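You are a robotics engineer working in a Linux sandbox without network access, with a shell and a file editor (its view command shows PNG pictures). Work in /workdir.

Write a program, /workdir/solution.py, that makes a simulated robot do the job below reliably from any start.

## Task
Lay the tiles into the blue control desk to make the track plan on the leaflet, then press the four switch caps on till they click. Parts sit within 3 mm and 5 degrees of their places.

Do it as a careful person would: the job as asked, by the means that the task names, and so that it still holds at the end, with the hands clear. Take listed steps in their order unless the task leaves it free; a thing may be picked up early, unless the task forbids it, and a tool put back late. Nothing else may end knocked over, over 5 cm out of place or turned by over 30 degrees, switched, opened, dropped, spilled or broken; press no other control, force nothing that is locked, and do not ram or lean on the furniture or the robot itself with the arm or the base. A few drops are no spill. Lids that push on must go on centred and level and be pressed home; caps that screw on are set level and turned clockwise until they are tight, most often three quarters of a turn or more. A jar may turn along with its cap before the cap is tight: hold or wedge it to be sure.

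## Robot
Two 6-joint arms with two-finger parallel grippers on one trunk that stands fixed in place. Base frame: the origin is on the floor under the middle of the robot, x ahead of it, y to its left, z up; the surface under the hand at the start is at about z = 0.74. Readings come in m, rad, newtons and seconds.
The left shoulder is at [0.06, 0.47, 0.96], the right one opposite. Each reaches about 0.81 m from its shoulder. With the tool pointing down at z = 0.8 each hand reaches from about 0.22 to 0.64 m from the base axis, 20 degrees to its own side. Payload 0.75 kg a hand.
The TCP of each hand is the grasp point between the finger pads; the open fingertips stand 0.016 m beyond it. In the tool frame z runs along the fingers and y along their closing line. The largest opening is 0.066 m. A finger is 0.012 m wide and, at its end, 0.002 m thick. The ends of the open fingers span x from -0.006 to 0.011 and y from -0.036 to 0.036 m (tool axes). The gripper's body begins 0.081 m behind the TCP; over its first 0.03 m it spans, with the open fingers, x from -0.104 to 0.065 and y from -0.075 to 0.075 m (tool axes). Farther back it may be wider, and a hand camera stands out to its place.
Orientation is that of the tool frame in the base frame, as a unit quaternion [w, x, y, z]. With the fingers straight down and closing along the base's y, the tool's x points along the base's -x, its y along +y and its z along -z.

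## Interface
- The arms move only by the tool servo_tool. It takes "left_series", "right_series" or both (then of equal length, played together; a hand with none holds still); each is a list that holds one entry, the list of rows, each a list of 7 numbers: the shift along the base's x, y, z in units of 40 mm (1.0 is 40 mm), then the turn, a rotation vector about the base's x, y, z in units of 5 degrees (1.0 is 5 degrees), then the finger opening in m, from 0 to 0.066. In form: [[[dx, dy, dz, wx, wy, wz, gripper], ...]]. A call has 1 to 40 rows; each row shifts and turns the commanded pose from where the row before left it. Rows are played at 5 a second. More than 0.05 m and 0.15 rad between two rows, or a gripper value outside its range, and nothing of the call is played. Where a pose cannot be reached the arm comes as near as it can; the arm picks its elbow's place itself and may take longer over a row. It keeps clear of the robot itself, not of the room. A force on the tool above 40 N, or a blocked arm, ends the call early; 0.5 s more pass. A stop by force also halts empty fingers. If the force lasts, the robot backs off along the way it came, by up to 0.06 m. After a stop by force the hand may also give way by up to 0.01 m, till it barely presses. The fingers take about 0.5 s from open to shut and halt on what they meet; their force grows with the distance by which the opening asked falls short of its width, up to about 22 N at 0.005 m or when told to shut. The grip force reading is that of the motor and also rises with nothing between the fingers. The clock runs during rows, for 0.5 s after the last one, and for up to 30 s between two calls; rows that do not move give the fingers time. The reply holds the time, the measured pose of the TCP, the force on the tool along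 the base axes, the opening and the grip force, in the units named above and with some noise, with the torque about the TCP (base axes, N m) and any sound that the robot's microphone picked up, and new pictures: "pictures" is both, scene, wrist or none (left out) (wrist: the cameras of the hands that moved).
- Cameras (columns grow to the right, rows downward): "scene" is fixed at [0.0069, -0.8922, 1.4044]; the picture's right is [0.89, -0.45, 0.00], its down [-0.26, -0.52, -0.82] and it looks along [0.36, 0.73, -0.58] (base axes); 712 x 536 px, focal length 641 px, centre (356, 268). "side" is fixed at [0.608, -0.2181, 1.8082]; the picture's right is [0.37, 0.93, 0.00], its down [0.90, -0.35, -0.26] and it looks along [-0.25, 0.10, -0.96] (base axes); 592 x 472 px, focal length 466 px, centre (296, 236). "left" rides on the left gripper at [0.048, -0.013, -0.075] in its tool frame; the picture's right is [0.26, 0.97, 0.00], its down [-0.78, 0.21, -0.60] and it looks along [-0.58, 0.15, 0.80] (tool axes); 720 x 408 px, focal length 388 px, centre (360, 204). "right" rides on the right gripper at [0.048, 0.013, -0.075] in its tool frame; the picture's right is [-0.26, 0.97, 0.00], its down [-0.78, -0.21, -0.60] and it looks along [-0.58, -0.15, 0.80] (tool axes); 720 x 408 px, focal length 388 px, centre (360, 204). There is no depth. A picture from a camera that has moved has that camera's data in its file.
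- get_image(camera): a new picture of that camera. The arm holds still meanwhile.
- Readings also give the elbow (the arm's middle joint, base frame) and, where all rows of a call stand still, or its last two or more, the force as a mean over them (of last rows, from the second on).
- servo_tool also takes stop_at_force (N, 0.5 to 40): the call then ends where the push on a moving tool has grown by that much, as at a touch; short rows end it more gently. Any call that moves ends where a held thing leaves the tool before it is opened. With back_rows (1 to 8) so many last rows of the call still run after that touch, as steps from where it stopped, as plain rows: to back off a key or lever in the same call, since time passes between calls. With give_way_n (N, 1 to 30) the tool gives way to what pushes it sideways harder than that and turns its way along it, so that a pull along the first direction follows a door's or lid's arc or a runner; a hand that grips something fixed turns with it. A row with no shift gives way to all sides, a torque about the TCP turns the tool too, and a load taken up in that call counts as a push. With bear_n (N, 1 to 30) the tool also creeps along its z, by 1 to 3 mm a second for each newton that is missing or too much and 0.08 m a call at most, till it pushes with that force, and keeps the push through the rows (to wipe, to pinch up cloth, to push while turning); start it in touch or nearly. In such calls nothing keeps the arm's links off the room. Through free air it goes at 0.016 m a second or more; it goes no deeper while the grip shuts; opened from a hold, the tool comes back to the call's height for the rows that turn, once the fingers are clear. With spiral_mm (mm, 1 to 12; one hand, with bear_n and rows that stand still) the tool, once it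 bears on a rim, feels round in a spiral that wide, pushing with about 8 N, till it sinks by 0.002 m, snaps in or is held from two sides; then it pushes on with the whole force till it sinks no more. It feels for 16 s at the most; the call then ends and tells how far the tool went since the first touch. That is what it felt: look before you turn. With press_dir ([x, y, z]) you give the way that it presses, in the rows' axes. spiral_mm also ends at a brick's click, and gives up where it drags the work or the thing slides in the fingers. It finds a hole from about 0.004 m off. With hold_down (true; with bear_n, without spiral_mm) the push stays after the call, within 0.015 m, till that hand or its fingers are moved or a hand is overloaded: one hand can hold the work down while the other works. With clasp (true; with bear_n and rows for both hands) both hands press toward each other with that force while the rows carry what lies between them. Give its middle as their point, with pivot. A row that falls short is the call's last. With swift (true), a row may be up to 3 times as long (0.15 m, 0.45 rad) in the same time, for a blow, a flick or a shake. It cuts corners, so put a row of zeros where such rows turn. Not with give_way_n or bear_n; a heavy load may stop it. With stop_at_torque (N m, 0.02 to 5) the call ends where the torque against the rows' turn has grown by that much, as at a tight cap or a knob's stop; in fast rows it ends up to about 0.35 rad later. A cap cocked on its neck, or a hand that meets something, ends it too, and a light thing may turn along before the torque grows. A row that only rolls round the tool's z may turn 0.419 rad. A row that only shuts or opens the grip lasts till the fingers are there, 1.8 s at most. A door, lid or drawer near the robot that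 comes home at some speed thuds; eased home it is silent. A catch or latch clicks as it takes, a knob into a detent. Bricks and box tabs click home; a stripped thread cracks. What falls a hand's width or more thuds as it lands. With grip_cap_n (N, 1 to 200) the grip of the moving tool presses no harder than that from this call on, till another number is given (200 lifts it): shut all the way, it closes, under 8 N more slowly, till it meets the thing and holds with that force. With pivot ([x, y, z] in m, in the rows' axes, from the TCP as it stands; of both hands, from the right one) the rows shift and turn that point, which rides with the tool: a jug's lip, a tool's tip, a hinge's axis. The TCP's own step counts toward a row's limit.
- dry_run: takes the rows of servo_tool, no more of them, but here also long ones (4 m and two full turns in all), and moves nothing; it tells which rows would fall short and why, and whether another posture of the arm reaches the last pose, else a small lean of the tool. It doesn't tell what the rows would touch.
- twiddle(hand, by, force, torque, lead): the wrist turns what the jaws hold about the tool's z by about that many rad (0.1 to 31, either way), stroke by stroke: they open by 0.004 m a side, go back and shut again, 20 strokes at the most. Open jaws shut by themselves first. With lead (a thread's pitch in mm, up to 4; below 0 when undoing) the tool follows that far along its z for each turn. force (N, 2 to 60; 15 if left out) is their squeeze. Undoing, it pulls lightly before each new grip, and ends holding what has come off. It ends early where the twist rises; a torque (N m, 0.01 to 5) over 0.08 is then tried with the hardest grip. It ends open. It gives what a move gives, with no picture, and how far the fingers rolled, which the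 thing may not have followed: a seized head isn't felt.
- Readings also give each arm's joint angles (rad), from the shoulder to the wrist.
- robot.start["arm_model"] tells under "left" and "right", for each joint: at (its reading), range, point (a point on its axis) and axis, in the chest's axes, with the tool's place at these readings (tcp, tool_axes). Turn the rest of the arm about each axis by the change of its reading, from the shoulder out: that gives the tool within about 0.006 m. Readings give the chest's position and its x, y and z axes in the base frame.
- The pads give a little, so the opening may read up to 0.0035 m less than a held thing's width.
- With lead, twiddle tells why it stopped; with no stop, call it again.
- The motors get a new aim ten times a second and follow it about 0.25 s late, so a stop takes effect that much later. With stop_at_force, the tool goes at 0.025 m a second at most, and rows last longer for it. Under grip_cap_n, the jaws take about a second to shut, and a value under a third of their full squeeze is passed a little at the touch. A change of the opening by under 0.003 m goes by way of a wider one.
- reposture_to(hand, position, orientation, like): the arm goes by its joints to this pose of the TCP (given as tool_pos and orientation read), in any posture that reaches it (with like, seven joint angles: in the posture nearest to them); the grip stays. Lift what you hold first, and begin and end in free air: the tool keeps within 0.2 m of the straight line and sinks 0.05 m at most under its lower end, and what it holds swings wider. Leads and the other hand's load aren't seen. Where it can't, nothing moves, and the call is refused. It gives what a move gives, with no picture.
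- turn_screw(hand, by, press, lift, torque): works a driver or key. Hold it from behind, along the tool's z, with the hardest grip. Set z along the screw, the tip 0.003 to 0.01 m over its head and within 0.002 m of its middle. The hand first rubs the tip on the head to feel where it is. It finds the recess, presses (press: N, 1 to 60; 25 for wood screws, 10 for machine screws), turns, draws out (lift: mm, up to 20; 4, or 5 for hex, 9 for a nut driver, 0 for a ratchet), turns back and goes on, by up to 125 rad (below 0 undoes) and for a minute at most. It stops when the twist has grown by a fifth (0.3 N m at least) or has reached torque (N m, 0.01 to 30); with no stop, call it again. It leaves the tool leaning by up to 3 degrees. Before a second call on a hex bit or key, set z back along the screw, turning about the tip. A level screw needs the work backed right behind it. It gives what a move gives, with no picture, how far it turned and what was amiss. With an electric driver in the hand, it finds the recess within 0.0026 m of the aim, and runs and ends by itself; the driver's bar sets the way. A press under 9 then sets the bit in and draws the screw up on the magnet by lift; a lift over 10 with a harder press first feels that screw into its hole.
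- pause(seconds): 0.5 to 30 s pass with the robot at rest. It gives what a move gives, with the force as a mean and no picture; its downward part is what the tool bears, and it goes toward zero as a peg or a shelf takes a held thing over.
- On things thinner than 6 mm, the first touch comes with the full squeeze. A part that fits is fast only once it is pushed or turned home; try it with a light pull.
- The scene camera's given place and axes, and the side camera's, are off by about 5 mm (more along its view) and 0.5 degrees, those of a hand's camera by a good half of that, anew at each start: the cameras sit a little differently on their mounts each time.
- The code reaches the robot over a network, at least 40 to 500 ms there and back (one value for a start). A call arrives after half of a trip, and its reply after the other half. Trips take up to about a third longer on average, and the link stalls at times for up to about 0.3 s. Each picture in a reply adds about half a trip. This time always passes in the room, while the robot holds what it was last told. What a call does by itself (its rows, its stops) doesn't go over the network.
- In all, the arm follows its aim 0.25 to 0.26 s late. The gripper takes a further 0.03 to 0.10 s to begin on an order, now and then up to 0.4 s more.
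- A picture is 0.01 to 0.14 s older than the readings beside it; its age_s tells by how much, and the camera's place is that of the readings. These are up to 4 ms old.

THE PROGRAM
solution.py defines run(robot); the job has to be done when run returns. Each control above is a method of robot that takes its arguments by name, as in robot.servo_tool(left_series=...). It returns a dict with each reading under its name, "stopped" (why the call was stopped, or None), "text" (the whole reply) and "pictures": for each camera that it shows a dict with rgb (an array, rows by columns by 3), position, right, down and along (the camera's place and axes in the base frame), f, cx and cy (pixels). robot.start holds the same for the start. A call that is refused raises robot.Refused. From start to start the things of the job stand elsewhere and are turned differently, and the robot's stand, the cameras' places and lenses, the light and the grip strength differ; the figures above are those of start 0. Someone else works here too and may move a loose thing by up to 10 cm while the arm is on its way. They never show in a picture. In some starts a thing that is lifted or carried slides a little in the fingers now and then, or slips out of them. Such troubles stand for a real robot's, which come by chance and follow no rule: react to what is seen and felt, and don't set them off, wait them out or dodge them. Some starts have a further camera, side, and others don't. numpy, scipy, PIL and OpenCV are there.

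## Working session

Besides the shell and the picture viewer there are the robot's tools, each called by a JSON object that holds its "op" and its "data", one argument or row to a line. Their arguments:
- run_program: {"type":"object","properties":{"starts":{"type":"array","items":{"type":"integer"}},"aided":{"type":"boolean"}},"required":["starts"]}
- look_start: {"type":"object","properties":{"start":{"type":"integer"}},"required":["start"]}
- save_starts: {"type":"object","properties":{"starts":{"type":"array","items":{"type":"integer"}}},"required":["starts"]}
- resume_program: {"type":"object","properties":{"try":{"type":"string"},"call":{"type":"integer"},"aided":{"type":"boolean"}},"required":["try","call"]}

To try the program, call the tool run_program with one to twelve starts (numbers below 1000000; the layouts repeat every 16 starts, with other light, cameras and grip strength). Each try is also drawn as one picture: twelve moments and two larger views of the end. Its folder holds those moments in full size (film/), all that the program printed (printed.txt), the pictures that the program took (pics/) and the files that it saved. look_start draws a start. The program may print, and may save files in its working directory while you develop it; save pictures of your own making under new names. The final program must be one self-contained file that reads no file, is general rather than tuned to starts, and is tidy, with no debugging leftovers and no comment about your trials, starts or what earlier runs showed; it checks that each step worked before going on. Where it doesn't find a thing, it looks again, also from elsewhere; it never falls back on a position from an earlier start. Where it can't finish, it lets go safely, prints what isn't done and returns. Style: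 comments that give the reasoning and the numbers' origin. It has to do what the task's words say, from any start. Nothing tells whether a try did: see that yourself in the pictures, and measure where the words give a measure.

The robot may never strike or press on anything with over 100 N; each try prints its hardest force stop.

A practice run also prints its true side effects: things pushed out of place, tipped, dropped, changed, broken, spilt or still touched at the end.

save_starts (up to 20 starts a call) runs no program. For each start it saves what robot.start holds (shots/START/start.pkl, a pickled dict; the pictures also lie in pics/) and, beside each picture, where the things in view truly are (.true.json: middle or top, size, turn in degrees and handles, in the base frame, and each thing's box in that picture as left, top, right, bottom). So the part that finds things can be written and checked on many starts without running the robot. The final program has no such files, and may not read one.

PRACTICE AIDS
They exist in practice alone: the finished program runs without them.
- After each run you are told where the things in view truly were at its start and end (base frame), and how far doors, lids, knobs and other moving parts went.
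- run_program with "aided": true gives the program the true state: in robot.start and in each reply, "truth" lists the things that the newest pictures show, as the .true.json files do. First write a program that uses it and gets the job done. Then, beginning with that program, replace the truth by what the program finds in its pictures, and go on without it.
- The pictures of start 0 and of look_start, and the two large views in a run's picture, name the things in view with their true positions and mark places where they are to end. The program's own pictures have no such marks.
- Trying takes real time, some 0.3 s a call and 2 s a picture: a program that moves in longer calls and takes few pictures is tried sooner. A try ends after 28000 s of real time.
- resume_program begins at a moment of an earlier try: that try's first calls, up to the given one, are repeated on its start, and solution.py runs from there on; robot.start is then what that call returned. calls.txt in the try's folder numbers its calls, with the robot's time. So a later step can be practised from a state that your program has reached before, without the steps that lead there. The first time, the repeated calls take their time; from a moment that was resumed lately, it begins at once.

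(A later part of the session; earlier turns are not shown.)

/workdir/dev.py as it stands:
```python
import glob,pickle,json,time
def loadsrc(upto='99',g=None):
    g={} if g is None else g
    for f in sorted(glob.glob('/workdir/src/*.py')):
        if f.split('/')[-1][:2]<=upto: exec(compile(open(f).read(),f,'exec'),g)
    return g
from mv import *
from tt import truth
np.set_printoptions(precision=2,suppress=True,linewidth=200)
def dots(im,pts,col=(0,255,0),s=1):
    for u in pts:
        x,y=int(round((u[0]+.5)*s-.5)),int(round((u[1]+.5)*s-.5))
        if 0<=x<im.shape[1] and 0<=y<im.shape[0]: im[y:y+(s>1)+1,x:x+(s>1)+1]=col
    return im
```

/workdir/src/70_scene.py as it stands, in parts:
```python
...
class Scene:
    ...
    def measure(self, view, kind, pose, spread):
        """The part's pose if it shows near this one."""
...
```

{"op": "run_program", "data": {
  "starts": [0,1,2,3,4,5,6,9,10,11,12,13],
  "aided": true
}}

```text
start 0: the program ran to its end; ended at 1196 s after 778 calls; force stops 0; side effects: none; picture: runs/012_start0/film.png
truly, at the start (base frame, m): buffer stop tile middle [0.372, -0.448, 0.751], turned -139.0 degrees; platform tile middle [0.55, 0.155, 0.751], turned 4.0 degrees; curve tile middle [0.458, -0.379, 0.751], turned 88.0 degrees; engine shed tile middle [0.632, 0.145, 0.751], turned 136.0 degrees; signal tile middle [0.297, 0.02, 0.751], turned -169.0 degrees; points tile middle [0.629, -0.421, 0.751], turned -179.0 degrees; points tile middle [0.478, 0.006, 0.751], turned -49.0 degrees; mirrored points tile middle [0.253, -0.096, 0.751], turned -100.0 degrees; blank tile middle [0.456, -0.481, 0.751], turned 76.0 degrees; curve tile middle [0.307, 0.094, 0.751], turned 80.0 degrees; straight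 tile middle [0.403, 0.134, 0.751], turned -120.0 degrees; turntable tile middle [0.37, -0.331, 0.751], turned 12.0 degrees; black switch cap middle [0.309, -0.148, 0.748], turned -178.0 degrees; black switch cap middle [0.422, -0.556, 0.748], turned 11.0 degrees; black switch cap middle [0.577, -0.474, 0.748], turned 151.0 degrees; green switch cap middle [0.452, 0.068, 0.748], turned -103.0 degrees
truly, at the end (base frame, m): buffer stop tile middle [0.479, -0.087, 0.765], turned 90.0 degrees; platform tile middle [0.479, -0.134, 0.765], turned -90.0 degrees; curve tile middle [0.478, -0.18, 0.765], turned 0.0 degrees; engine shed tile middle [0.478, -0.226, 0.765], turned 0.0 degrees; signal tile middle [0.433, -0.088, 0.765], turned -90.0 degrees; points tile middle [0.433, -0.133, 0.765], turned -90.0 degrees; points tile middle [0.432, -0.18, 0.765], turned 90.0 degrees; mirrored points tile middle [0.432, -0.226, 0.765], turned -90.0 degrees; blank tile middle [0.387, -0.087, 0.765], turned 0.0 degrees; curve tile middle [0.387, -0.133, 0.765], turned 180.0 degrees; straight tile middle [0.387, -0.179, 0.765], turned 90.0 degrees; turntable tile middle [0.386, -0.225, 0.765], turned -90.0 degrees; black switch cap middle [0.432, -0.225, 0.785], turned 93.0 degrees; black switch cap middle [0.433, -0.179, 0.785], turned -79.0 degrees; black switch cap middle [0.433, -0.133, 0.785], turned 61.0 degrees; green switch cap middle [0.386, -0.225, 0.785], turned 166.0 degrees
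not done: []

start 1: the program ran to its end; ended at 1427 s after 761 calls; force stops 1, the hardest at 42 N; side effects: none; picture: runs/012_start1/film.png
truly, at the start (base frame, m): buffer stop tile middle [0.256, -0.216, 0.751], turned -27.0 degrees; platform tile middle [0.432, 0.243, 0.751], turned 92.0 degrees; curve tile middle [0.423, -0.293, 0.751], turned -67.0 degrees; engine shed tile middle [0.459, 0.153, 0.751], turned -145.0 degrees; signal tile middle [0.248, -0.054, 0.751], turned -22.0 degrees; points tile middle [0.261, -0.436, 0.751], turned -129.0 degrees; points tile middle [0.592, 0.181, 0.751], turned 175.0 degrees; mirrored points tile middle [0.33, 0.065, 0.751], turned 167.0 degrees; blank tile middle [0.609, -0.448, 0.751], turned 142.0 degrees; curve tile middle [0.372, 0.171, 0.751], turned 111.0 degrees; straight tile middle [0.215, 0.17, 0.751], turned 94.0 degrees; turntable tile middle [0.343, -0.422, 0.751], turned -27.0 degrees; black switch cap middle [0.291, 0.131, 0.748], turned -17.0 degrees; black switch cap middle [0.292, -0.308, 0.748], turned -166.0 degrees; black switch cap middle [0.487, -0.285, 0.748], turned 37.0 degrees; green switch cap middle [0.419, 0.041, 0.748], turned -44.0 degrees
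truly, at the end (base frame, m): buffer stop tile middle [0.431, -0.037, 0.765], turned 90.0 degrees; platform tile middle [0.43, -0.083, 0.765], turned -90.0 degrees; curve tile middle [0.43, -0.129, 0.765], turned 0.0 degrees; engine shed tile middle [0.43, -0.175, 0.765], turned 0.0 degrees; signal tile middle [0.384, -0.036, 0.765], turned -90.0 degrees; points tile middle [0.384, -0.083, 0.765], turned -91.0 degrees; points tile middle [0.384, -0.129, 0.765], turned 89.0 degrees; mirrored points tile middle [0.383, -0.174, 0.765], turned -90.0 degrees; blank tile middle [0.339, -0.036, 0.765], turned -1.0 degrees; curve tile middle [0.338, -0.082, 0.765], turned 180.0 degrees; straight tile middle [0.338, -0.128, 0.765], turned -90.0 degrees; turntable tile middle [0.338, -0.174, 0.765], turned -90.0 degrees; black switch cap middle [0.383, -0.175, 0.785], turned -107.0 degrees; black switch cap middle [0.384, -0.129, 0.785], turned 104.0 degrees; black switch cap middle [0.384, -0.083, 0.785], turned -53.0 degrees; green switch cap middle [0.337, -0.174, 0.785], turned -147.0 degrees
not done: ['black cap']

start 2: the program ran to its end; ended at 1144 s after 731 calls; force stops 0; side effects: none; picture: runs/012_start2/film.png
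truly, at the start (base frame, m): buffer stop tile middle [0.261, -0.117, 0.751], turned -1.0 degrees; platform tile middle [0.438, 0.123, 0.751], turned -105.0 degrees; curve tile middle [0.489, -0.474, 0.751], turned 137.0 degrees; engine shed tile middle [0.619, 0.217, 0.751], turned 150.0 degrees; signal tile middle [0.285, 0.021, 0.751], turned 122.0 degrees; points tile middle [0.533, -0.279, 0.751], turned 26.0 degrees; points tile middle [0.445, 0.191, 0.751], turned -176.0 degrees; mirrored points tile middle [0.358, -0.226, 0.751], turned 119.0 degrees; blank tile middle [0.64, -0.342, 0.751], turned 76.0 degrees; curve tile middle [0.493, 0.259, 0.751], turned 85.0 degrees; straight tile middle [0.352, 0.175, 0.751], turned 81.0 degrees; turntable tile middle [0.256, -0.287, 0.751], turned 166.0 degrees; black switch cap middle [0.296, 0.126, 0.748], turned -90.0 degrees; black switch cap middle [0.349, -0.321, 0.748], turned -178.0 degrees; black switch cap middle [0.483, -0.336, 0.748], turned -92.0 degrees; green switch cap middle [0.548, -0.093, 0.748], turned 124.0 degrees
truly, at the end (base frame, m): buffer stop tile middle [0.478, 0.012, 0.765], turned 90.0 degrees; platform tile middle [0.478, -0.034, 0.765], turned -90.0 degrees; curve tile middle [0.478, -0.08, 0.765], turned 0.0 degrees; engine shed tile middle [0.478, -0.126, 0.765], turned 0.0 degrees; signal tile middle [0.432, 0.012, 0.765], turned -90.0 degrees; points tile middle [0.432, -0.034, 0.765], turned -90.0 degrees; points tile middle [0.432, -0.081, 0.765], turned 90.0 degrees; mirrored points tile middle [0.432, -0.126, 0.765], turned -90.0 degrees; blank tile middle [0.386, 0.012, 0.765], turned 0.0 degrees; curve tile middle [0.386, -0.034, 0.765], turned 180.0 degrees; straight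 tile middle [0.386, -0.08, 0.765], turned 90.0 degrees; turntable tile middle [0.386, -0.126, 0.765], turned -90.0 degrees; black switch cap middle [0.432, -0.126, 0.785], turned -180.0 degrees; black switch cap middle [0.432, -0.08, 0.785], turned 93.0 degrees; black switch cap middle [0.432, -0.034, 0.785], turned 177.0 degrees; green switch cap middle [0.386, -0.126, 0.785], turned 35.0 degrees
not done: []

start 3: the program ran to its end; ended at 1383 s after 762 calls; force stops 1, the hardest at 40 N; side effects: none; picture: runs/012_start3/film.png
truly, at the start (base frame, m): buffer stop tile middle [0.464, -0.281, 0.751], turned -115.0 degrees; platform tile middle [0.456, 0.181, 0.751], turned -66.0 degrees; curve tile middle [0.302, -0.246, 0.751], turned 96.0 degrees; engine shed tile middle [0.533, 0.196, 0.751], turned -179.0 degrees; signal tile middle [0.263, 0.077, 0.751], turned -152.0 degrees; points tile middle [0.529, -0.163, 0.751], turned 95.0 degrees; points tile middle [0.487, 0.297, 0.751], turned 135.0 degrees; mirrored points tile middle [0.274, 0.231, 0.751], turned 161.0 degrees; blank tile middle [0.387, -0.205, 0.751], turned 85.0 degrees; curve tile middle [0.604, 0.269, 0.751], turned -104.0 degrees; straight tile middle [0.355, 0.149, 0.751], turned 7.0 degrees; turntable tile middle [0.28, -0.061, 0.751], turned -173.0 degrees; black switch cap middle [0.661, 0.291, 0.748], turned -168.0 degrees; black switch cap middle [0.372, -0.284, 0.748], turned -49.0 degrees; black switch cap middle [0.592, -0.315, 0.748], turned -10.0 degrees; green switch cap middle [0.379, 0.237, 0.748], turned -125.0 degrees
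truly, at the end (base frame, m): buffer stop tile middle [0.479, 0.066, 0.765], turned 89.0 degrees; platform tile middle [0.479, 0.02, 0.765], turned -90.0 degrees; curve tile middle [0.479, -0.027, 0.765], turned -1.0 degrees; engine shed tile middle [0.478, -0.072, 0.765], turned -1.0 degrees; signal tile middle [0.434, 0.066, 0.765], turned -90.0 degrees; points tile middle [0.432, -0.026, 0.765], turned 90.0 degrees; points tile middle [0.433, 0.02, 0.765], turned -91.0 degrees; mirrored points tile middle [0.432, -0.072, 0.765], turned -91.0 degrees; blank tile middle [0.388, 0.066, 0.765], turned -91.0 degrees; curve tile middle [0.387, 0.02, 0.765], turned 179.0 degrees; straight tile middle [0.387, -0.025, 0.765], turned 89.0 degrees; turntable tile middle [0.386, -0.072, 0.765], turned -91.0 degrees; black switch cap middle [0.432, -0.072, 0.786], turned 160.0 degrees; black switch cap middle [0.433, 0.02, 0.785], turned -156.0 degrees; black switch cap middle [0.433, -0.026, 0.785], turned 84.0 degrees; green switch cap middle [0.386, -0.072, 0.785], turned -21.0 degrees
not done: ['black cap']

start 4: the program ran to its end; ended at 1370 s after 754 calls; force stops 0; side effects: none; picture: runs/012_start4/film.png
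truly, at the start (base frame, m): buffer stop tile middle [0.323, -0.251, 0.751], turned 179.0 degrees; platform tile middle [0.679, 0.233, 0.751], turned -128.0 degrees; curve tile middle [0.455, -0.239, 0.751], turned 29.0 degrees; engine shed tile middle [0.402, 0.211, 0.751], turned -84.0 degrees; signal tile middle [0.29, 0.095, 0.751], turned -179.0 degrees; points tile middle [0.467, -0.35, 0.751], turned -30.0 degrees; points tile middle [0.44, 0.125, 0.751], turned -21.0 degrees; mirrored points tile middle [0.235, -0.175, 0.751], turned -128.0 degrees; blank tile middle [0.217, -0.3, 0.751], turned -87.0 degrees; curve tile middle [0.477, 0.224, 0.751], turned 101.0 degrees; straight tile middle [0.255, 0.176, 0.751], turned -180.0 degrees; turntable tile middle [0.376, -0.354, 0.751], turned 10.0 degrees; black switch cap middle [0.617, 0.194, 0.748], turned 95.0 degrees; black switch cap middle [0.384, -0.232, 0.748], turned -175.0 degrees; black switch cap middle [0.537, -0.361, 0.748], turned -150.0 degrees; green switch cap middle [0.291, 0.234, 0.748], turned 14.0 degrees
truly, at the end (base frame, m): buffer stop tile middle [0.429, 0.015, 0.765], turned 90.0 degrees; platform tile middle [0.429, -0.031, 0.765], turned -90.0 degrees; curve tile middle [0.429, -0.077, 0.765], turned 0.0 degrees; engine shed tile middle [0.429, -0.123, 0.765], turned 0.0 degrees; signal tile middle [0.383, 0.015, 0.765], turned -90.0 degrees; points tile middle [0.383, -0.076, 0.765], turned 89.0 degrees; points tile middle [0.383, -0.03, 0.765], turned -90.0 degrees; mirrored points tile middle [0.383, -0.122, 0.765], turned -90.0 degrees; blank tile middle [0.337, 0.016, 0.765], turned 90.0 degrees; curve tile middle [0.337, -0.03, 0.765], turned 180.0 degrees; straight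 tile middle [0.337, -0.076, 0.765], turned -90.0 degrees; turntable tile middle [0.337, -0.122, 0.765], turned -90.0 degrees; black switch cap middle [0.382, -0.122, 0.785], turned 79.0 degrees; black switch cap middle [0.383, -0.03, 0.785], turned 94.0 degrees; black switch cap middle [0.383, -0.076, 0.785], turned 120.0 degrees; green switch cap middle [0.336, -0.122, 0.785], turned 119.0 degrees
not done: []

start 5: the program ran to its end; ended at 1329 s after 736 calls; force stops 0; side effects: none; picture: runs/012_start5/film.png
truly, at the start (base frame, m): buffer stop tile middle [0.557, -0.469, 0.751], turned -15.0 degrees; platform tile middle [0.549, 0.213, 0.751], turned -23.0 degrees; curve tile middle [0.549, -0.548, 0.751], turned -90.0 degrees; engine shed tile middle [0.423, 0.211, 0.751], turned -25.0 degrees; signal tile middle [0.321, -0.1, 0.751], turned -105.0 degrees; points tile middle [0.467, -0.377, 0.751], turned -89.0 degrees; points tile middle [0.546, 0.061, 0.751], turned 119.0 degrees; mirrored points tile middle [0.334, -0.181, 0.751], turned -63.0 degrees; blank tile middle [0.676, -0.44, 0.751], turned 16.0 degrees; curve tile middle [0.409, 0.123, 0.751], turned -114.0 degrees; straight tile middle [0.285, -0.021, 0.751], turned -86.0 degrees; turntable tile middle [0.556, -0.291, 0.751], turned 16.0 degrees; black switch cap middle [0.486, 0.044, 0.748], turned -127.0 degrees; black switch cap middle [0.329, -0.247, 0.748], turned 159.0 degrees; black switch cap middle [0.42, -0.443, 0.748], turned -13.0 degrees; green switch cap middle [0.554, 0.123, 0.748], turned -125.0 degrees
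truly, at the end (base frame, m): buffer stop tile middle [0.53, -0.037, 0.765], turned 90.0 degrees; platform tile middle [0.529, -0.083, 0.765], turned -90.0 degrees; curve tile middle [0.53, -0.129, 0.765], turned 0.0 degrees; engine shed tile middle [0.53, -0.175, 0.765], turned 0.0 degrees; signal tile middle [0.483, -0.037, 0.765], turned -90.0 degrees; points tile middle [0.483, -0.084, 0.765], turned -90.0 degrees; points tile middle [0.484, -0.129, 0.765], turned 90.0 degrees; mirrored points tile middle [0.484, -0.175, 0.765], turned -90.0 degrees; blank tile middle [0.437, -0.038, 0.765], turned 0.0 degrees; curve tile middle [0.438, -0.083, 0.765], turned -180.0 degrees; straight tile middle [0.438, -0.13, 0.765], turned 90.0 degrees; turntable tile middle [0.438, -0.175, 0.765], turned -90.0 degrees; black switch cap middle [0.484, -0.175, 0.785], turned 141.0 degrees; black switch cap middle [0.484, -0.083, 0.785], turned 69.0 degrees; black switch cap middle [0.484, -0.129, 0.785], turned -103.0 degrees; green switch cap middle [0.438, -0.176, 0.785], turned 145.0 degrees
not done: []

start 6: the program ran to its end; ended at 1752 s after 1186 calls; force stops 0; side effects: none; picture: runs/012_start6/film.png
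truly, at the start (base frame, m): buffer stop tile middle [0.447, -0.209, 0.751], turned 167.0 degrees; platform tile middle [0.544, 0.099, 0.751], turned -20.0 degrees; curve tile middle [0.328, -0.096, 0.751], turned -91.0 degrees; engine shed tile middle [0.315, 0.194, 0.751], turned 120.0 degrees; signal tile middle [0.306, 0.016, 0.751], turned -165.0 degrees; points tile middle [0.583, -0.216, 0.751], turned -109.0 degrees; points tile middle [0.582, 0.239, 0.751], turned 176.0 degrees; mirrored points tile middle [0.288, -0.298, 0.751], turned -27.0 degrees; blank tile middle [0.342, -0.402, 0.751], turned -66.0 degrees; curve tile middle [0.486, 0.182, 0.751], turned -90.0 degrees; straight tile middle [0.441, 0.268, 0.751], turned -1.0 degrees; turntable tile middle [0.605, -0.314, 0.751], turned -18.0 degrees; black switch cap middle [0.72, 0.284, 0.748], turned 2.0 degrees; black switch cap middle [0.635, -0.375, 0.748], turned -117.0 degrees; black switch cap middle [0.605, -0.046, 0.748], turned 7.0 degrees; green switch cap middle [0.446, 0.089, 0.748], turned 156.0 degrees
truly, at the end (base frame, m): buffer stop tile middle [0.502, -0.007, 0.765], turned 93.0 degrees; platform tile middle [0.505, -0.053, 0.765], turned -87.0 degrees; curve tile middle [0.507, -0.099, 0.765], turned 3.0 degrees; engine shed tile middle [0.51, -0.145, 0.765], turned 3.0 degrees; signal tile middle [0.456, -0.01, 0.765], turned -87.0 degrees; points tile middle [0.458, -0.055, 0.765], turned -87.0 degrees; points tile middle [0.461, -0.102, 0.765], turned 93.0 degrees; mirrored points tile middle [0.464, -0.147, 0.765], turned -87.0 degrees; blank tile middle [0.41, -0.013, 0.765], turned -177.0 degrees; curve tile middle [0.413, -0.058, 0.765], turned -177.0 degrees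; straight tile middle [0.415, -0.105, 0.765], turned -87.0 degrees; turntable tile middle [0.418, -0.15, 0.765], turned -87.0 degrees; black switch cap middle [0.461, -0.102, 0.785], turned -39.0 degrees; black switch cap middle [0.459, -0.056, 0.785], turned -130.0 degrees; black switch cap middle [0.464, -0.148, 0.785], turned -74.0 degrees; green switch cap middle [0.418, -0.15, 0.785], turned 69.0 degrees
not done: []

start 9: the program ran to its end; ended at 1024 s after 700 calls; force stops 0; side effects: none; picture: runs/012_start9/film.png
truly, at the start (base frame, m): buffer stop tile middle [0.245, -0.199, 0.751], turned -151.0 degrees; platform tile middle [0.423, 0.0, 0.751], turned -176.0 degrees; curve tile middle [0.485, -0.528, 0.751], turned -14.0 degrees; engine shed tile middle [0.459, 0.082, 0.751], turned -72.0 degrees; signal tile middle [0.233, 0.022, 0.751], turned -169.0 degrees; points tile middle [0.301, -0.468, 0.751], turned -126.0 degrees; points tile middle [0.425, 0.162, 0.751], turned 1.0 degrees; mirrored points tile middle [0.389, -0.407, 0.751], turned 81.0 degrees; blank tile middle [0.412, -0.322, 0.751], turned -63.0 degrees; curve tile middle [0.251, -0.129, 0.751], turned -87.0 degrees; straight tile middle [0.327, 0.105, 0.751], turned 18.0 degrees; turntable tile middle [0.334, -0.331, 0.751], turned -36.0 degrees; black switch cap middle [0.502, -0.041, 0.748], turned -20.0 degrees; black switch cap middle [0.459, -0.466, 0.748], turned -103.0 degrees; black switch cap middle [0.198, -0.274, 0.748], turned -58.0 degrees; green switch cap middle [0.392, 0.095, 0.748], turned -86.0 degrees
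truly, at the end (base frame, m): buffer stop tile middle [0.43, -0.088, 0.765], turned 89.0 degrees; platform tile middle [0.429, -0.134, 0.765], turned -90.0 degrees; curve tile middle [0.338, -0.133, 0.765], turned 180.0 degrees; engine shed tile middle [0.429, -0.226, 0.765], turned -1.0 degrees; signal tile middle [0.384, -0.087, 0.765], turned -90.0 degrees; points tile middle [0.384, -0.134, 0.765], turned -91.0 degrees; points tile middle [0.383, -0.18, 0.765], turned 89.0 degrees; mirrored points tile middle [0.383, -0.226, 0.765], turned -90.0 degrees; blank tile middle [0.338, -0.087, 0.765], turned -91.0 degrees; curve tile middle [0.429, -0.18, 0.765], turned -1.0 degrees; straight tile middle [0.337, -0.179, 0.765], turned 90.0 degrees; turntable tile middle [0.337, -0.225, 0.765], turned -90.0 degrees; black switch cap middle [0.383, -0.179, 0.785], turned -111.0 degrees; black switch cap middle [0.384, -0.133, 0.785], turned 167.0 degrees; black switch cap middle [0.383, -0.225, 0.785], turned -150.0 degrees; green switch cap middle [0.337, -0.225, 0.785], turned -178.0 degrees
not done: []

start 10: the program ran to its end; ended at 1290 s after 761 calls; force stops 0; side effects: none; picture: runs/012_start10/film.png
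truly, at the start (base frame, m): buffer stop tile middle [0.377, -0.394, 0.751], turned -155.0 degrees; platform tile middle [0.463, 0.128, 0.751], turned -139.0 degrees; curve tile middle [0.329, -0.484, 0.751], turned 68.0 degrees; engine shed tile middle [0.673, 0.24, 0.751], turned -93.0 degrees; signal tile middle [0.294, -0.107, 0.751], turned 169.0 degrees; points tile middle [0.252, -0.274, 0.751], turned -41.0 degrees; points tile middle [0.617, 0.169, 0.751], turned -128.0 degrees; mirrored points tile middle [0.389, -0.287, 0.751], turned 80.0 degrees; blank tile middle [0.5, -0.273, 0.751], turned -33.0 degrees; curve tile middle [0.292, 0.131, 0.751], turned 104.0 degrees; straight tile middle [0.365, 0.046, 0.751], turned 0.0 degrees; turntable tile middle [0.303, -0.187, 0.751], turned -172.0 degrees; black switch cap middle [0.371, 0.105, 0.748], turned -96.0 degrees; black switch cap middle [0.627, -0.408, 0.748], turned -7.0 degrees; black switch cap middle [0.473, -0.565, 0.748], turned -81.0 degrees; green switch cap middle [0.55, 0.12, 0.748], turned -99.0 degrees
truly, at the end (base frame, m): buffer stop tile middle [0.48, -0.037, 0.765], turned 89.0 degrees; platform tile middle [0.48, -0.083, 0.765], turned -91.0 degrees; curve tile middle [0.479, -0.129, 0.765], turned 0.0 degrees; engine shed tile middle [0.479, -0.175, 0.765], turned 0.0 degrees; signal tile middle [0.434, -0.037, 0.765], turned -90.0 degrees; points tile middle [0.434, -0.083, 0.765], turned -90.0 degrees; points tile middle [0.434, -0.129, 0.765], turned 89.0 degrees; mirrored points tile middle [0.433, -0.175, 0.765], turned -90.0 degrees; blank tile middle [0.388, -0.037, 0.765], turned -90.0 degrees; curve tile middle [0.388, -0.083, 0.765], turned 180.0 degrees;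 straight tile middle [0.388, -0.129, 0.765], turned -90.0 degrees; turntable tile middle [0.387, -0.175, 0.765], turned -90.0 degrees; black switch cap middle [0.434, -0.129, 0.785], turned 173.0 degrees; black switch cap middle [0.433, -0.175, 0.785], turned -97.0 degrees; black switch cap middle [0.434, -0.083, 0.785], turned -174.0 degrees; green switch cap middle [0.387, -0.175, 0.785], turned 176.0 degrees
not done: []

start 11: the program ran to its end; ended at 1647 s after 948 calls; force stops 0; side effects: none; picture: runs/012_start11/film.png
truly, at the start (base frame, m): buffer stop tile middle [0.257, -0.264, 0.751], turned 11.0 degrees; platform tile middle [0.493, 0.051, 0.751], turned 105.0 degrees; curve tile middle [0.443, -0.386, 0.751], turned 87.0 degrees; engine shed tile middle [0.467, 0.184, 0.751], turned -119.0 degrees; signal tile middle [0.278, -0.093, 0.751], turned 175.0 degrees; points tile middle [0.512, -0.553, 0.751], turned 3.0 degrees; points tile middle [0.652, 0.219, 0.751], turned -124.0 degrees; mirrored points tile middle [0.282, -0.165, 0.751], turned -115.0 degrees; blank tile middle [0.58, -0.413, 0.751], turned -99.0 degrees; curve tile middle [0.362, 0.19, 0.751], turned 64.0 degrees; straight tile middle [0.347, 0.075, 0.751], turned -38.0 degrees; turntable tile middle [0.457, -0.459, 0.751], turned 52.0 degrees; black switch cap middle [0.621, 0.123, 0.748], turned -15.0 degrees; black switch cap middle [0.618, -0.473, 0.748], turned -93.0 degrees; black switch cap middle [0.553, -0.152, 0.748], turned 3.0 degrees; green switch cap middle [0.41, 0.083, 0.748], turned 13.0 degrees
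truly, at the end (base frame, m): buffer stop tile middle [0.477, -0.039, 0.765], turned 91.0 degrees; platform tile middle [0.477, -0.085, 0.765], turned -89.0 degrees; curve tile middle [0.478, -0.131, 0.765], turned 1.0 degrees; engine shed tile middle [0.478, -0.177, 0.765], turned 1.0 degrees; signal tile middle [0.43, -0.04, 0.765], turned -89.0 degrees; points tile middle [0.524, -0.389, 0.751], turned -12.0 degrees; points tile middle [0.431, -0.085, 0.765], turned -89.0 degrees; mirrored points tile middle [0.432, -0.177, 0.765], turned -90.0 degrees; blank tile middle [0.384, -0.04, 0.765], turned -180.0 degrees; curve tile middle [0.385, -0.086, 0.765], turned -180.0 degrees; straight tile middle [0.385, -0.132, 0.765], turned 90.0 degrees; turntable tile middle [0.386, -0.178, 0.765], turned -89.0 degrees; black switch cap middle [0.432, -0.177, 0.785], turned -102.0 degrees; black switch cap middle [0.431, -0.131, 0.785], turned 177.0 degrees; black switch cap middle [0.431, -0.085, 0.785], turned -86.0 degrees; green switch cap middle [0.386, -0.178, 0.785], turned -78.0 degrees
not done: ['points']

start 12: the program ran to its end; ended at 1578 s after 779 calls; force stops 0; side effects: none; picture: runs/012_start12/film.png
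truly, at the start (base frame, m): buffer stop tile middle [0.626, -0.327, 0.751], turned -157.0 degrees; platform tile middle [0.374, 0.161, 0.751], turned 163.0 degrees; curve tile middle [0.269, -0.276, 0.751], turned 94.0 degrees; engine shed tile middle [0.519, 0.204, 0.751], turned -177.0 degrees; signal tile middle [0.239, 0.035, 0.751], turned 177.0 degrees; points tile middle [0.471, -0.297, 0.751], turned 71.0 degrees; points tile middle [0.689, 0.318, 0.751], turned -58.0 degrees; mirrored points tile middle [0.31, 0.255, 0.751], turned 168.0 degrees; blank tile middle [0.336, -0.202, 0.751], turned -82.0 degrees; curve tile middle [0.483, 0.308, 0.751], turned 20.0 degrees; straight tile middle [0.264, 0.125, 0.751], turned 109.0 degrees; turntable tile middle [0.397, -0.397, 0.751], turned 39.0 degrees; black switch cap middle [0.436, 0.245, 0.748], turned -81.0 degrees; black switch cap middle [0.449, -0.173, 0.748], turned -85.0 degrees; black switch cap middle [0.546, -0.282, 0.748], turned -126.0 degrees; green switch cap middle [0.553, 0.024, 0.748], turned -164.0 degrees
truly, at the end (base frame, m): buffer stop tile middle [0.479, 0.062, 0.765], turned 88.0 degrees; platform tile middle [0.477, 0.016, 0.765], turned -92.0 degrees; curve tile middle [0.475, -0.03, 0.765], turned -2.0 degrees; engine shed tile middle [0.473, -0.076, 0.765], turned -2.0 degrees; signal tile middle [0.433, 0.063, 0.765], turned -92.0 degrees; points tile middle [0.431, 0.017, 0.765], turned -92.0 degrees; points tile middle [0.429, -0.029, 0.765], turned 88.0 degrees; mirrored points tile middle [0.427, -0.075, 0.765], turned -92.0 degrees; blank tile middle [0.387, 0.065, 0.765], turned 178.0 degrees; curve tile middle [0.385, 0.019, 0.765], turned 178.0 degrees;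 straight tile middle [0.383, -0.027, 0.765], turned -92.0 degrees; turntable tile middle [0.381, -0.073, 0.765], turned -92.0 degrees; black switch cap middle [0.431, 0.017, 0.785], turned -6.0 degrees; black switch cap middle [0.427, -0.074, 0.785], turned -176.0 degrees; black switch cap middle [0.429, -0.029, 0.785], turned 142.0 degrees; green switch cap middle [0.381, -0.073, 0.785], turned 137.0 degrees
not done: []

start 13: the program ran to its end; ended at 3482 s after 1850 calls; force stops 0; side effects: dp tile11 is still touched; picture: runs/012_start13/film.png
truly, at the start (base frame, m): buffer stop tile middle [0.385, -0.25, 0.751], turned -107.0 degrees; platform tile middle [0.361, 0.115, 0.751], turned -134.0 degrees; curve tile middle [0.29, -0.231, 0.751], turned 177.0 degrees; engine shed tile middle [0.456, 0.243, 0.751], turned 59.0 degrees; signal tile middle [0.233, 0.006, 0.751], turned 31.0 degrees; points tile middle [0.465, -0.255, 0.751], turned -80.0 degrees; points tile middle [0.483, 0.099, 0.751], turned -1.0 degrees; mirrored points tile middle [0.223, -0.091, 0.751], turned 70.0 degrees; blank tile middle [0.669, -0.35, 0.751], turned -144.0 degrees; curve tile middle [0.561, 0.223, 0.751], turned -131.0 degrees; straight tile middle [0.312, 0.199, 0.751], turned -139.0 degrees; turntable tile middle [0.351, -0.376, 0.751], turned 102.0 degrees; black switch cap middle [0.264, 0.133, 0.748], turned 112.0 degrees; black switch cap middle [0.609, -0.325, 0.748], turned 173.0 degrees; black switch cap middle [0.435, -0.341, 0.748], turned 79.0 degrees; green switch cap middle [0.379, 0.198, 0.748], turned 55.0 degrees
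truly, at the end (base frame, m): buffer stop tile middle [0.424, 0.01, 0.765], turned 92.0 degrees; platform tile middle [0.425, -0.036, 0.765], turned -88.0 degrees; curve tile middle [0.426, -0.082, 0.765], turned 2.0 degrees; engine shed tile middle [0.428, -0.128, 0.765], turned 2.0 degrees; signal tile middle [0.378, 0.009, 0.765], turned -88.0 degrees; points tile middle [0.371, -0.083, 0.789], turned -68.0 degrees; points tile middle [0.426, -0.013, 0.788], turned 179.0 degrees; mirrored points tile middle [0.382, -0.13, 0.765], turned -88.0 degrees; blank tile middle [0.331, 0.007, 0.765], turned -178.0 degrees; curve tile middle [0.333, -0.039, 0.765], turned -178.0 degrees; straight tile middle [0.331, -0.083, 0.78], turned -79.0 degrees; turntable tile middle [0.308, 0.064, 0.773], turned 165.0 degrees; black switch cap middle [0.264, 0.133, 0.748], turned 112.0 degrees; black switch cap middle [0.609, -0.325, 0.748], turned 173.0 degrees; black switch cap middle [0.435, -0.341, 0.748], turned 79.0 degrees; green switch cap middle [0.379, 0.198, 0.748], turned 55.0 degrees
Traceback (most recent call last):
  File "solution.py", line 1642, in run
    try: main(Recorder(robot))
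         ~~~~^^^^^^^^^^^^^^^^^
  File "solution.py", line 1607, in run
    job.do()
    ~~~~~~^^
  File "solution.py", line 1600, in do
    self.fit(goal)
    ~~~~~~~~^^^^^^
  File "solution.py", line 1574, in fit
    last_seen = self.carry(plan, held)
  File "solution.py", line 1472, in carry
    arm.lower(apply(held, bottom), apply(place, bottom) - UP * 3 * MM, plumb=0, step=5 * MM)
    ~~~~~~~~~^^^^^^^^^^^^^^^^^^^^^^^^^^^^^^^^^^^^^^^^^^^^^^^^^^^^^^^^^^^^^^^^^^^^^^^^^^^^^^^
  File "solution.py", line 956, in lower
    self.nudge(point, target + UP * min(aim, plumb) + self.slope(max(aim - plumb, 0)))
    ~~~~~~~~~~^^^^^^^^^^^^^^^^^^^^^^^^^^^^^^^^^^^^^^^^^^^^^^^^^^^^^^^^^^^^^^^^^^^^^^^^
  File "solution.py", line 939, in nudge
    self.send([np.r_[shift / count, 0, 0, 0]] * count)
              ~~~~~~~~~~~~~~~~~~~~~~~~~~~~~~~~^~~~~~~
OverflowError: cannot fit 'int' into an index-sized integer
```

```bash
cd /workdir
cat > sm.sh <<'E'
#!/bin/bash
# sm.sh RUN: unusual events
for d in runs/$1_start*; do echo "--- $d $(tail -1 $d/dbg.txt) relays $(grep -c '== step.* [1-9]$' $d/dbg.txt) rubs $(grep -c RUB $d/dbg.txt) snaps $(grep -c snap $d/dbg.txt)"; grep -E '!!|HALTED|AMISS|width ([0-9]|1[0-5]|[23][0-9]|4[0-2]|4[6-9]|[56][0-9])\.|measure.* None' $d/dbg.txt | grep -v "None \['heard: snap'\]" | cut -c1-${3:-210} | head -${2:-8}; done
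E
chmod +x sm.sh; ./sm.sh 012 7
```

```text
--- runs/012_start0 c778 p115 1196s real 1539 s, cpu 27 s relays 4 rubs 23 snaps 4
c97 p30 228s   measure platform 0.35 1.00 None [0.196, 0.234, 0.562] [  2.5   2.7 -15.9] [-3.1  0.3 -0.2]
c97 p30 228s   measure platform 0.35 1.00 None [0.197, 0.234, 0.561] [  2.5   2.7 -19.9] [-3.   0.6 -0.2]
c613 p94 976s   measure buffer stop 0.96 0.42 None [0.055, 0.165, 0.865] [ 0.5 -0.2 -0.5] [-0.  -0.1  0.1]
c613 p94 976s AMISS buffer stop
c613 p94 976s AMISS curve
c613 p94 976s AMISS points
c613 p94 976s AMISS points
--- runs/012_start1 c761 p127 1427s real 1763 s, cpu 33 s relays 6 rubs 17 snaps 4
c632 p97 1142s   !! stopped in row 2 (right hand): the force on the tool passed its limit at 42 N (the readings are from after the stop); the commanded pose is now the measured one ['heard: snap', 'stops so far
c632 p97 1142s HALTED stopped in row 2 (right hand): the force on the tool passed its limit at 42 N (the readings are from after the stop); the commanded pose is now the measured one 0.0 [ 370.7 -177.7  809.2]
c633 p97 1144s   !! None ['stops so far: 1, the hardest at 42 N']
c634 p97 1146s   !! None ['stops so far: 1, the hardest at 42 N']
c635 p98 1146s   !! None ['stops so far: 1, the hardest at 42 N']
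c636 p98 1150s   !! None ['stops so far: 1, the hardest at 42 N']
c637 p99 1150s   !! None ['stops so far: 1, the hardest at 42 N']
--- runs/012_start10 c761 p119 1290s real 1667 s, cpu 28 s relays 4 rubs 21 snaps 4
c565 p94 985s AMISS buffer stop
c565 p94 985s AMISS points
c565 p94 985s AMISS points
c565 p94 985s AMISS mirrored points
c565 p94 985s AMISS curve
c565 p94 985s AMISS straight
c760 p119 1286s   measure buffer stop 0.99 0.43 None [0.052, 0.153, 0.927] [ 0.5 -0.1 -1.2] [-0.1 -0.3 -0.2]
--- runs/012_start11 c948 p171 1647s real 1998 s, cpu 52 s relays 11 rubs 24 snaps 4
c275 p53 491s   !! stopped in row 10 (right hand): the held thing left the tool; the commanded pose is now the measured one ['stopped in row 10 (right hand): the held thing left the tool; the commanded pose is 
c275 p53 491s HALTED stopped in row 10 (right hand): the held thing left the tool; the commanded pose is now the measured one 0.0 [ 552.2 -391.8  841.6]
c491 p114 991s   measure mirrored points 0.01 1.00 None [0.031, 0.174, 0.622] [ 6.6  4.2 -0.8] [-0.6 -0.3  3.7]
c723 p142 1318s   measure buffer stop 0.99 0.34 None [0.056, 0.163, 0.916] [ 0.2 -0.3 -0.5] [ 0.  -0.1 -0.1]
c723 p142 1318s AMISS buffer stop
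c723 p142 1318s AMISS curve
c723 p142 1318s AMISS straight
--- runs/012_start12 c779 p116 1578s real 1997 s, cpu 26 s relays 3 rubs 30 snaps 4
c541 p92 1143s   measure buffer stop 0.99 0.45 None [0.049, 0.163, 0.917] [ 0.8 -0.2 -1.4] [-0.1 -0.2 -0.1]
c541 p92 1143s AMISS buffer stop
c541 p92 1143s AMISS platform
c541 p92 1143s AMISS curve
c541 p92 1143s AMISS signal
c541 p92 1143s AMISS points
c541 p92 1143s AMISS points
--- runs/012_start13 c1850 p277 3482s real 4560 s, cpu 98 s relays 17 rubs 144 snaps 0
c50 p21 167s   measure buffer stop 0.03 1.00 None [0.148, 0.208, 0.574] [-13.1  -2.4  -3.4] [-0.4 -0.3  2.2]
c115 p31 274s   !! stopped in row 5 (left hand): the held thing left the tool; the commanded pose is now the measured one ['stopped in row 5 (left hand): the held thing left the tool; the commanded pose is now 
c115 p31 274s HALTED stopped in row 5 (left hand): the held thing left the tool; the commanded pose is now the measured one 0.0 [429.7 -16.  792. ]
c944 p116 1635s   measure points 0.22 1.00 None [0.243, 0.256, 0.902] [-0.8 -2.5 -6.2] [-6.5  5.2 -0.8]
c944 p116 1635s   measure points 0.22 1.00 None [0.236, 0.244, 0.907] [-3.1 -1.5 -0.8] [14.1 -0.1 -0.5]
c1002 p122 1733s   measure points 0.57 0.85 None [0.12, 0.208, 0.911] [-0.4  0.5  2.6] [ 1.9 -2.5  0.4]
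c1002 p122 1733s   measure points 0.57 0.85 None [0.12, 0.208, 0.911] [-0.4  0.5  2.6] [ 1.9 -2.5  0.4]
--- runs/012_start2 c731 p105 1144s real 1436 s, cpu 24 s relays 3 rubs 33 snaps 4
c555 p83 907s AMISS curve
c555 p83 907s AMISS points
c555 p83 907s AMISS curve
c555 p83 907s AMISS straight
c555 p83 907s   measure turntable 0.94 0.06 None [0.023, 0.144, 0.896] [ 0.3 -0.4  0. ] [0. 0. 0.]
c555 p83 907s AMISS turntable
c730 p105 1137s AMISS curve
--- runs/012_start3 c762 p123 1383s real 1822 s, cpu 35 s relays 5 rubs 32 snaps 3
c200 p44 424s   measure engine shed 0.01 1.00 None [0.025, 0.16, 0.619] [ 0.2  0.  -0. ] [-0.  -0.  -0.6]
c522 p84 947s AMISS points
c522 p84 947s AMISS points
c522 p84 947s AMISS mirrored points
c522 p84 947s AMISS straight
c680 p100 1190s   !! stopped in row 2 (left hand): the force on the tool passed its limit at 40 N (the readings are from after the stop); the commanded pose is now the measured one ['stops so far: 1, the hardes
c680 p100 1190s HALTED stopped in row 2 (left hand): the force on the tool passed its limit at 40 N (the readings are from after the stop); the commanded pose is now the measured one 0.0001 [428.9 -62.2 811.3]
--- runs/012_start4 c754 p113 1370s real 1795 s, cpu 24 s relays 3 rubs 28 snaps 4
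c96 p27 251s   measure platform 0.00 0.97 None [0.039, 0.133, 0.572] [0. 0. 0.] [0. 0. 0.]
c318 p56 631s   measure points 0.64 0.85 None [0.125, 0.194, 0.921] [-1.2  0.5  3.5] [  4.  -12.9   2.2]
c318 p56 631s   measure points 0.65 0.85 None [0.124, 0.194, 0.923] [-1.3  0.5  3.3] [  4.5 -14.4   2.4]
c572 p91 1076s   measure buffer stop 1.00 0.41 None [0.06, 0.166, 0.912] [ 0.4 -0.3 -1. ] [-0.2 -0.2  0.1]
c572 p91 1076s AMISS buffer stop
c572 p91 1076s AMISS curve
c572 p91 1076s AMISS points
--- runs/012_start5 c736 p120 1329s real 1664 s, cpu 27 s relays 6 rubs 17 snaps 4
c304 p61 608s   measure points 0.72 0.89 None [0.114, 0.148, 0.938] [ 0.   0.  -0.1] [ 0.2 -0.7 -0.1]
c304 p61 608s   measure points 0.72 0.89 None [0.114, 0.148, 0.938] [ 0.   0.  -0.1] [ 0.3 -0.7 -0.1]
c529 p93 988s AMISS platform
c529 p93 988s AMISS points
c529 p93 988s AMISS points
c529 p93 988s AMISS mirrored points
c529 p93 988s AMISS curve
--- runs/012_start6 c1186 p151 1752s real 2389 s, cpu 34 s relays 13 rubs 67 snaps 4
c62 p25 176s   !! stopped in row 4 (right hand): the held thing left the tool; the commanded pose is now the measured one ['stopped in row 4 (right hand): the held thing left the tool; the commanded pose is now
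c62 p25 176s HALTED stopped in row 4 (right hand): the held thing left the tool; the commanded pose is now the measured one 0.0 [344.9  80.9 816.4]
c733 p91 1123s   measure points 0.57 0.83 None [0.14, 0.201, 0.911] [-0.2  0.2  2.7] [ 4.4 -9.6  1. ]
c733 p91 1123s   measure points 0.60 0.83 None [0.137, 0.2, 0.909] [-0.4  0.2  2.6] [  5.2 -11.6   1.3]
c924 p116 1398s   measure turntable 0.91 0.92 None [0.113, 0.172, 0.861] [-0.7  0.1 -0.6] [ 0.1 -0.4 -0. ]
c935 p118 1411s   measure turntable 0.93 0.92 None [0.113, 0.17, 0.858] [-0.   0.1  0.1] [0.5 0.2 0. ]
c947 p120 1424s   measure turntable 0.92 0.93 None [0.11, 0.167, 0.855] [ 0.1  0.1 -0.4] [ 0.  -0.1 -0.2]
--- runs/012_start9 c700 p110 1024s real 1255 s, cpu 24 s relays 4 rubs 9 snaps 4
c533 p88 803s   measure buffer stop 0.98 0.27 None [0.065, 0.171, 0.954] [ 0.3 -0.5 -0.2] [ 0.1 -0.1 -0.1]
c533 p88 803s AMISS buffer stop
c533 p88 803s AMISS platform
c533 p88 803s   measure engine shed 0.93 0.29 None [0.026, 0.197, 0.96] [ 0.4 -0.1 -0.5] [ 0.3 -0.2 -0.1]
c533 p88 803s AMISS engine shed
c533 p88 803s AMISS points
c533 p88 803s AMISS points
```

```bash
cd /workdir && for s in 2 3; do echo "--- $s"; grep -E "== step|^c[0-9]+ p[0-9]+ [0-9]+s plan|lowered|RUB|PRESS|heard" runs/012_start$s/dbg.txt | grep -v "stops so far.*\]$" | awk '{ $2=""; $3=""; print }' | grep -v "== step" | cut -c1-120 | head -120; break; done
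```

```text
--- 2
c49   plan buffer stop left turn 0 1 tilt 15 total 1.48 direct 1.48 gap 0.0085
c73   lowered: short 0.0 left 0.7 [0.3 0.1 0.7] [-1.1 1.1 0.1]
c78   plan platform left turn 0 2 tilt 30 total 1.79 direct 1.79 gap 0.0085
c98   lowered: short 0.0 left 12.1 [ 1.3 1.1 12.1] [-0.1 0.3 0.5]
c100   RUB 0.0 [1. 1.1 9.5] [-0. 0.2 0.3]
c102   lowered: left 9.0 [0.9 1. 9. ] [-0.1 0.3 0.1]
c105   RUB 2.5 [-0.3 0.3 -0.2] [-0.1 0.7 0. ]
c105   lowered: left -0.2 [-0.3 0.3 -0.2] [-0.1 0.7 0. ]
c110   plan curve left turn 0 0 tilt 5 total 3.01 direct 6.75 gap 0.0085
c110   plan curve right turn 0 3 tilt 5 total 0.11 direct 0.11 gap 0.0085
c130   lowered: short 0.0 left 13.8 [ 0.7 0.5 13.8] [ 0.3 -0.6 0.5]
c132   RUB 0.0 [-1. -0.8 8.9] [ 0.3 -0. 0.2]
c134   lowered: left 0.5 [-0.6 -0.3 0.5] [ 0.6 -0.2 0.2]
c139   plan engine shed left turn 0 2 tilt -25 total 4.48 direct inf gap 0.0085
c164   plan engine shed right turn 0 3 tilt 5 total 0.11 direct 0.11 gap 0.0085
c187   lowered: short 0.0 left 1.0 [0.4 0.4 1. ] [-0.4 0.3 0.1]
c192   plan signal left turn 0 3 tilt 5 total 0.12 direct 0.12 gap 0.0085
c208   lowered: short 0.0 left 25.9 [ 2.3 1.8 25.9] [-0. -0.1 0.3]
c210   RUB 0.0 [ 0.1 -0.5 19.6] [-0.3 0.3 0.2]
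c211   lowered: left 19.5 [ 1.5 0.4 19.5] [-0.4 0.4 0.2]
c214   RUB 2.5 [ 1.4 0.2 16.8] [-0.2 0.7 0.3]
c217   lowered: left 9.4 [1.3 0.9 9.4] [-0.6 1. 0.4]
c220   RUB 4.0 [0.7 0.3 2.5] [-0.4 1.2 0.4]
c222   lowered: left 0.5 [0.2 0.5 0.5] [-0.4 1.2 0.4]
c227   plan points left turn 0 2 tilt 15 total 0.86 direct 0.86 gap 0.0085
c227   plan points right turn 0 3 tilt 5 total 0.51 direct 0.51 gap 0.0085
c244   lowered: short 8.0 left 35.3 [-2. 1.3 43.3] [ 0.1 0.4 -0.1]
c246   RUB 0.0 [ 2.1 -0.6 32.5] [-1. -0.5 -0.1]
c252   lowered: left 14.3 [ 1.3 -0.2 22.3] [-1.1 -0.5 0.2]
c255   RUB 2.5 [ 1.6 0. 22.3] [-1.2 -0.4 0.3]
c258   RUB 4.0 [ 2.1 0.1 22.2] [-1.3 -0.4 0.6]
c271   lowered: short 9.0 left 21.3 [ 0. 0. 30.3] [ 0.6 0.7 -0.2]
c273   RUB 0.0 [ 2.6 -1.9 25.6] [ 0.5 0.6 -0.2]
c274   lowered: left 16.7 [ 2.8 -1.6 25.7] [ 0. -0.2 -0.4]
c277   RUB 2.5 [ 4. -1. 23.6] [-0.1 -0.3 -0.5]
c283   lowered: left 4.2 [ 3.3 -0.4 13.2] [0.6 0.6 0.3]
c286   RUB 4.0 [ 4.2 -2.1 10.7] [0.6 0.6 1.4]
c289   lowered: left 1.7 [ 4. -2. 10.7] [0.3 0.3 1.4]
c294   plan points left turn 0 0 tilt 30 total 2.47 direct 2.47 gap 0.0085
c314   lowered: short 6.5 left 30.1 [-2.6 -2.6 36.6] [-0.6 1.3 0.7]
c316   RUB 0.0 [-2.4 -2.8 35.6] [-0.8 1.3 0.4]
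c319   RUB 2.5 [-1. -0.3 30.4] [-0.7 0.7 0.1]
c321   lowered: left 17.5 [-2.1 -1.9 24. ] [-0.9 0.8 0.1]
c324   RUB 4.0 [-0. 0.9 17.9] [-0.9 0.2 -0.1]
c325   lowered: left 11.6 [ 0. 0.5 18. ] [-0.9 0.4 -0.4]
c336   lowered: short 6.5 left 21.1 [-0.2 -1. 27.6] [ 0.3 -0.4 -0.2]
c338   RUB 0.0 [ 1.7 0.6 21.9] [ 0.7 -0.9 -0. ]
c346   lowered: left 2.7 [0.8 0.6 9.2] [ 0.3 -0.2 -0.6]
c349   RUB 2.5 [1. 0.8 6.2] [ 0.1 -0.3 -0.6]
c349   lowered: left -0.3 [1. 0.8 6.2] [ 0.1 -0.3 -0.6]
c354   plan mirrored points right turn 0 0 tilt 5 total 0.51 direct 0.51 gap 0.0085
c373   lowered: short 7.5 left 22.4 [-0.1 -0.2 29.9] [-0.3 0.1 -0.1]
c375   RUB 0.0 [ 2.1 -3. 23.6] [-0.9 -0.5 -0.1]
c377   lowered: left 14.1 [ 1.2 -2. 21.6] [-1.1 -0.7 -0.1]
c380   RUB 2.5 [ 0.1 -1.1 18.9] [-0.9 -0.8 -0.3]
c384   lowered: left 1.0 [ 0.1 -0.7 8.5] [-0.9 -0.6 0.1]
c389   plan blank right turn 0 2 tilt 5 total 0.42 direct 0.42 gap 0.0085
c396   plan blank right turn 0 2 tilt 5 total 0.58 direct 0.58 gap 0.0085
c416   lowered: short 0.0 left 15.0 [ 0.4 1.3 15. ] [-0.1 -0.2 -0.2]
c418   RUB 0.0 [-1.2 1.3 10.7] [-0.2 -0.1 -0.2]
c424   lowered: left 1.5 [0.1 0.7 1.5] [-0.5 -0.1 -0.3]
c429   plan curve left turn 0 3 tilt 10 total 0.61 direct 0.61 gap 0.0085
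c443   lowered: short 8.0 left 20.0 [-2.7 1.9 28. ] [ 0.2 -0.2 -0.1]
c445   RUB 0.0 [-2.5 -1.9 22.6] [-0.1 -0.5 -0.1]
c451   lowered: left 4.0 [-3.1 -1.2 12. ] [ 0. -0.6 0. ]
c454   RUB 2.5 [-0.7 -0.9 10.8] [ 0.4 -0.4 -0.3]
c457   RUB 4.0 [ 1.8 0.4 10.8] [ 1.1 -0.1 -0.3]
c465   lowered: short 8.5 left 7.1 [-0.1 0.8 15.6] [-0.3 -0.2 0.1]
c467   RUB 0.0 [ 0.8 -0.6 10. ] [-0.3 -0.2 0. ]
c470   lowered: left -0.1 [-0.2 0.1 8.4] [-0.9 -0.8 0.3]
c475   plan straight left turn 0 0 tilt 20 total 1.08 direct 1.08 gap 0.0085
c493   lowered: short 5.5 left 7.6 [-3.3 -0.3 13.1] [-0.9 1.4 0.1]
c495   RUB 0.0 [-4.3 0.8 12.9] [-0.8 1.3 0.2]
c498   RUB 2.5 [-3.5 1. 10.2] [-0.7 1. 0.3]
c500   lowered: left 4.7 [-3.4 1.1 10.2] [-0.7 0.9 0.1]
c503   RUB 4.0 [-4.2 -1. 9.8] [-0.8 1.4 0.4]
c514   lowered: short 5.5 left 4.0 [-1.3 -0.2 9.5] [ 0.3 -0.7 0. ]
c516   RUB 0.0 [ 0.3 -0. 6.5] [ 0.4 -1.2 -0.1]
c516   lowered: left 1.0 [ 0.3 -0. 6.5] [ 0.4 -1.2 -0.1]
c521   plan turntable right turn 0 2 tilt 5 total 0.51 direct 0.51 gap 0.0085
c548   lowered: short 7.5 left -0.5 [ 0.3 -0.1 7. ] [-0.4 -0. 0. ]
c555   plan black cap left turn 0 0 tilt 15 total 0.42 direct 0.42 gap 0.0085
c555   plan black cap right turn 0 0 tilt 5 total 0.01 direct 0.01 gap 0.0085
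c555   plan black cap right turn 0 0 tilt 5 total 0.01 direct 0.01 gap 0.0085
c569   lowered: short 2.0 left 17.4 [-1.8 1.3 19.4] [0.4 0.2 0.1]
c571   RUB 0.0 [ 0.9 -1.3 13.1] [-0.1 -0.3 0.1]
c576   lowered: left -0.2 [ 0.7 -1. 1.8] [-0. -0.2 -0. ]
c587   PRESS [-1.6 -0.4 1. ]
c588   PRESS [-2.3 -0.9 -0.1]
c589   PRESS [-2.5 -0.7 -0.3]
c590   PRESS [-2.6 -0.5 -0.4]
c591   PRESS [-3.1 0. -0.6]
c592   !! None ['heard: snap']
c592   PRESS [-2.2 -0.1 -1.2]
c596   plan black cap right turn 16 0 tilt 20 total 0.71 direct 0.71 gap 0.0085
c596   plan black cap right turn 0 0 tilt 5 total 0.01 direct 0.01 gap 0.0085
c614   lowered: short 2.0 left 14.1 [-0.9 1.1 16.1] [0.3 0.6 0.5]
c616   RUB 0.0 [ 2.2 -2.3 10.1] [-0.3 0.1 0.4]
c619   lowered: left 0.9 [ 1.1 -1. 2.9] [-0.3 0.1 0.4]
c633   !! None ['heard: snap']
c633   PRESS [ 0.6 -1.2 -0.8]
c637   plan black cap right turn 16 0 tilt 20 total 0.71 direct 0.71 gap 0.0085
c656   lowered: short 2.0 left 6.7 [ 0.2 -0.4 8.7] [ 0. 0. -0.3]
c658   RUB 0.0 [ 0.1 -0.7 5.8] [ 0.1 -0.1 -0.1]
c659   lowered: left -0.0 [-0. -0.8 2. ] [-0. -0.5 0. ]
c674   !! None ['heard: snap']
c674   PRESS [ 0.8 -0.3 0.2]
c678   plan green cap right turn 13 0 tilt 10 total 0.30 direct 0.30 gap 0.0085
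c683   plan green cap right turn 13 0 tilt 15 total 0.86 direct 0.86 gap 0.0085
c700   lowered: short 2.0 left 15.4 [-1. 1. 17.4] [ 0. -0.1 0.1]
c702   RUB 0.0 [ 2.1 -1.7 11.6] [-0.4 -0.6 0.2]
c704   lowered: left 7.1 [ 0.7 -0.6 9.1] [-0.2 -0.6 0.3]
c707   RUB 2.5 [ 0.6 -1.4 4.4] [ 0.1 -0.8 1. ]
c709   lowered: left -0.1 [ 0.6 -1.4 1.9] [-0.2 -0.8 0.8]
c723   PRESS [0.8 1.3 0.3]
c724   !! None ['heard: snap']
c724   PRESS [ 0.4 1.3 -0.7]
```

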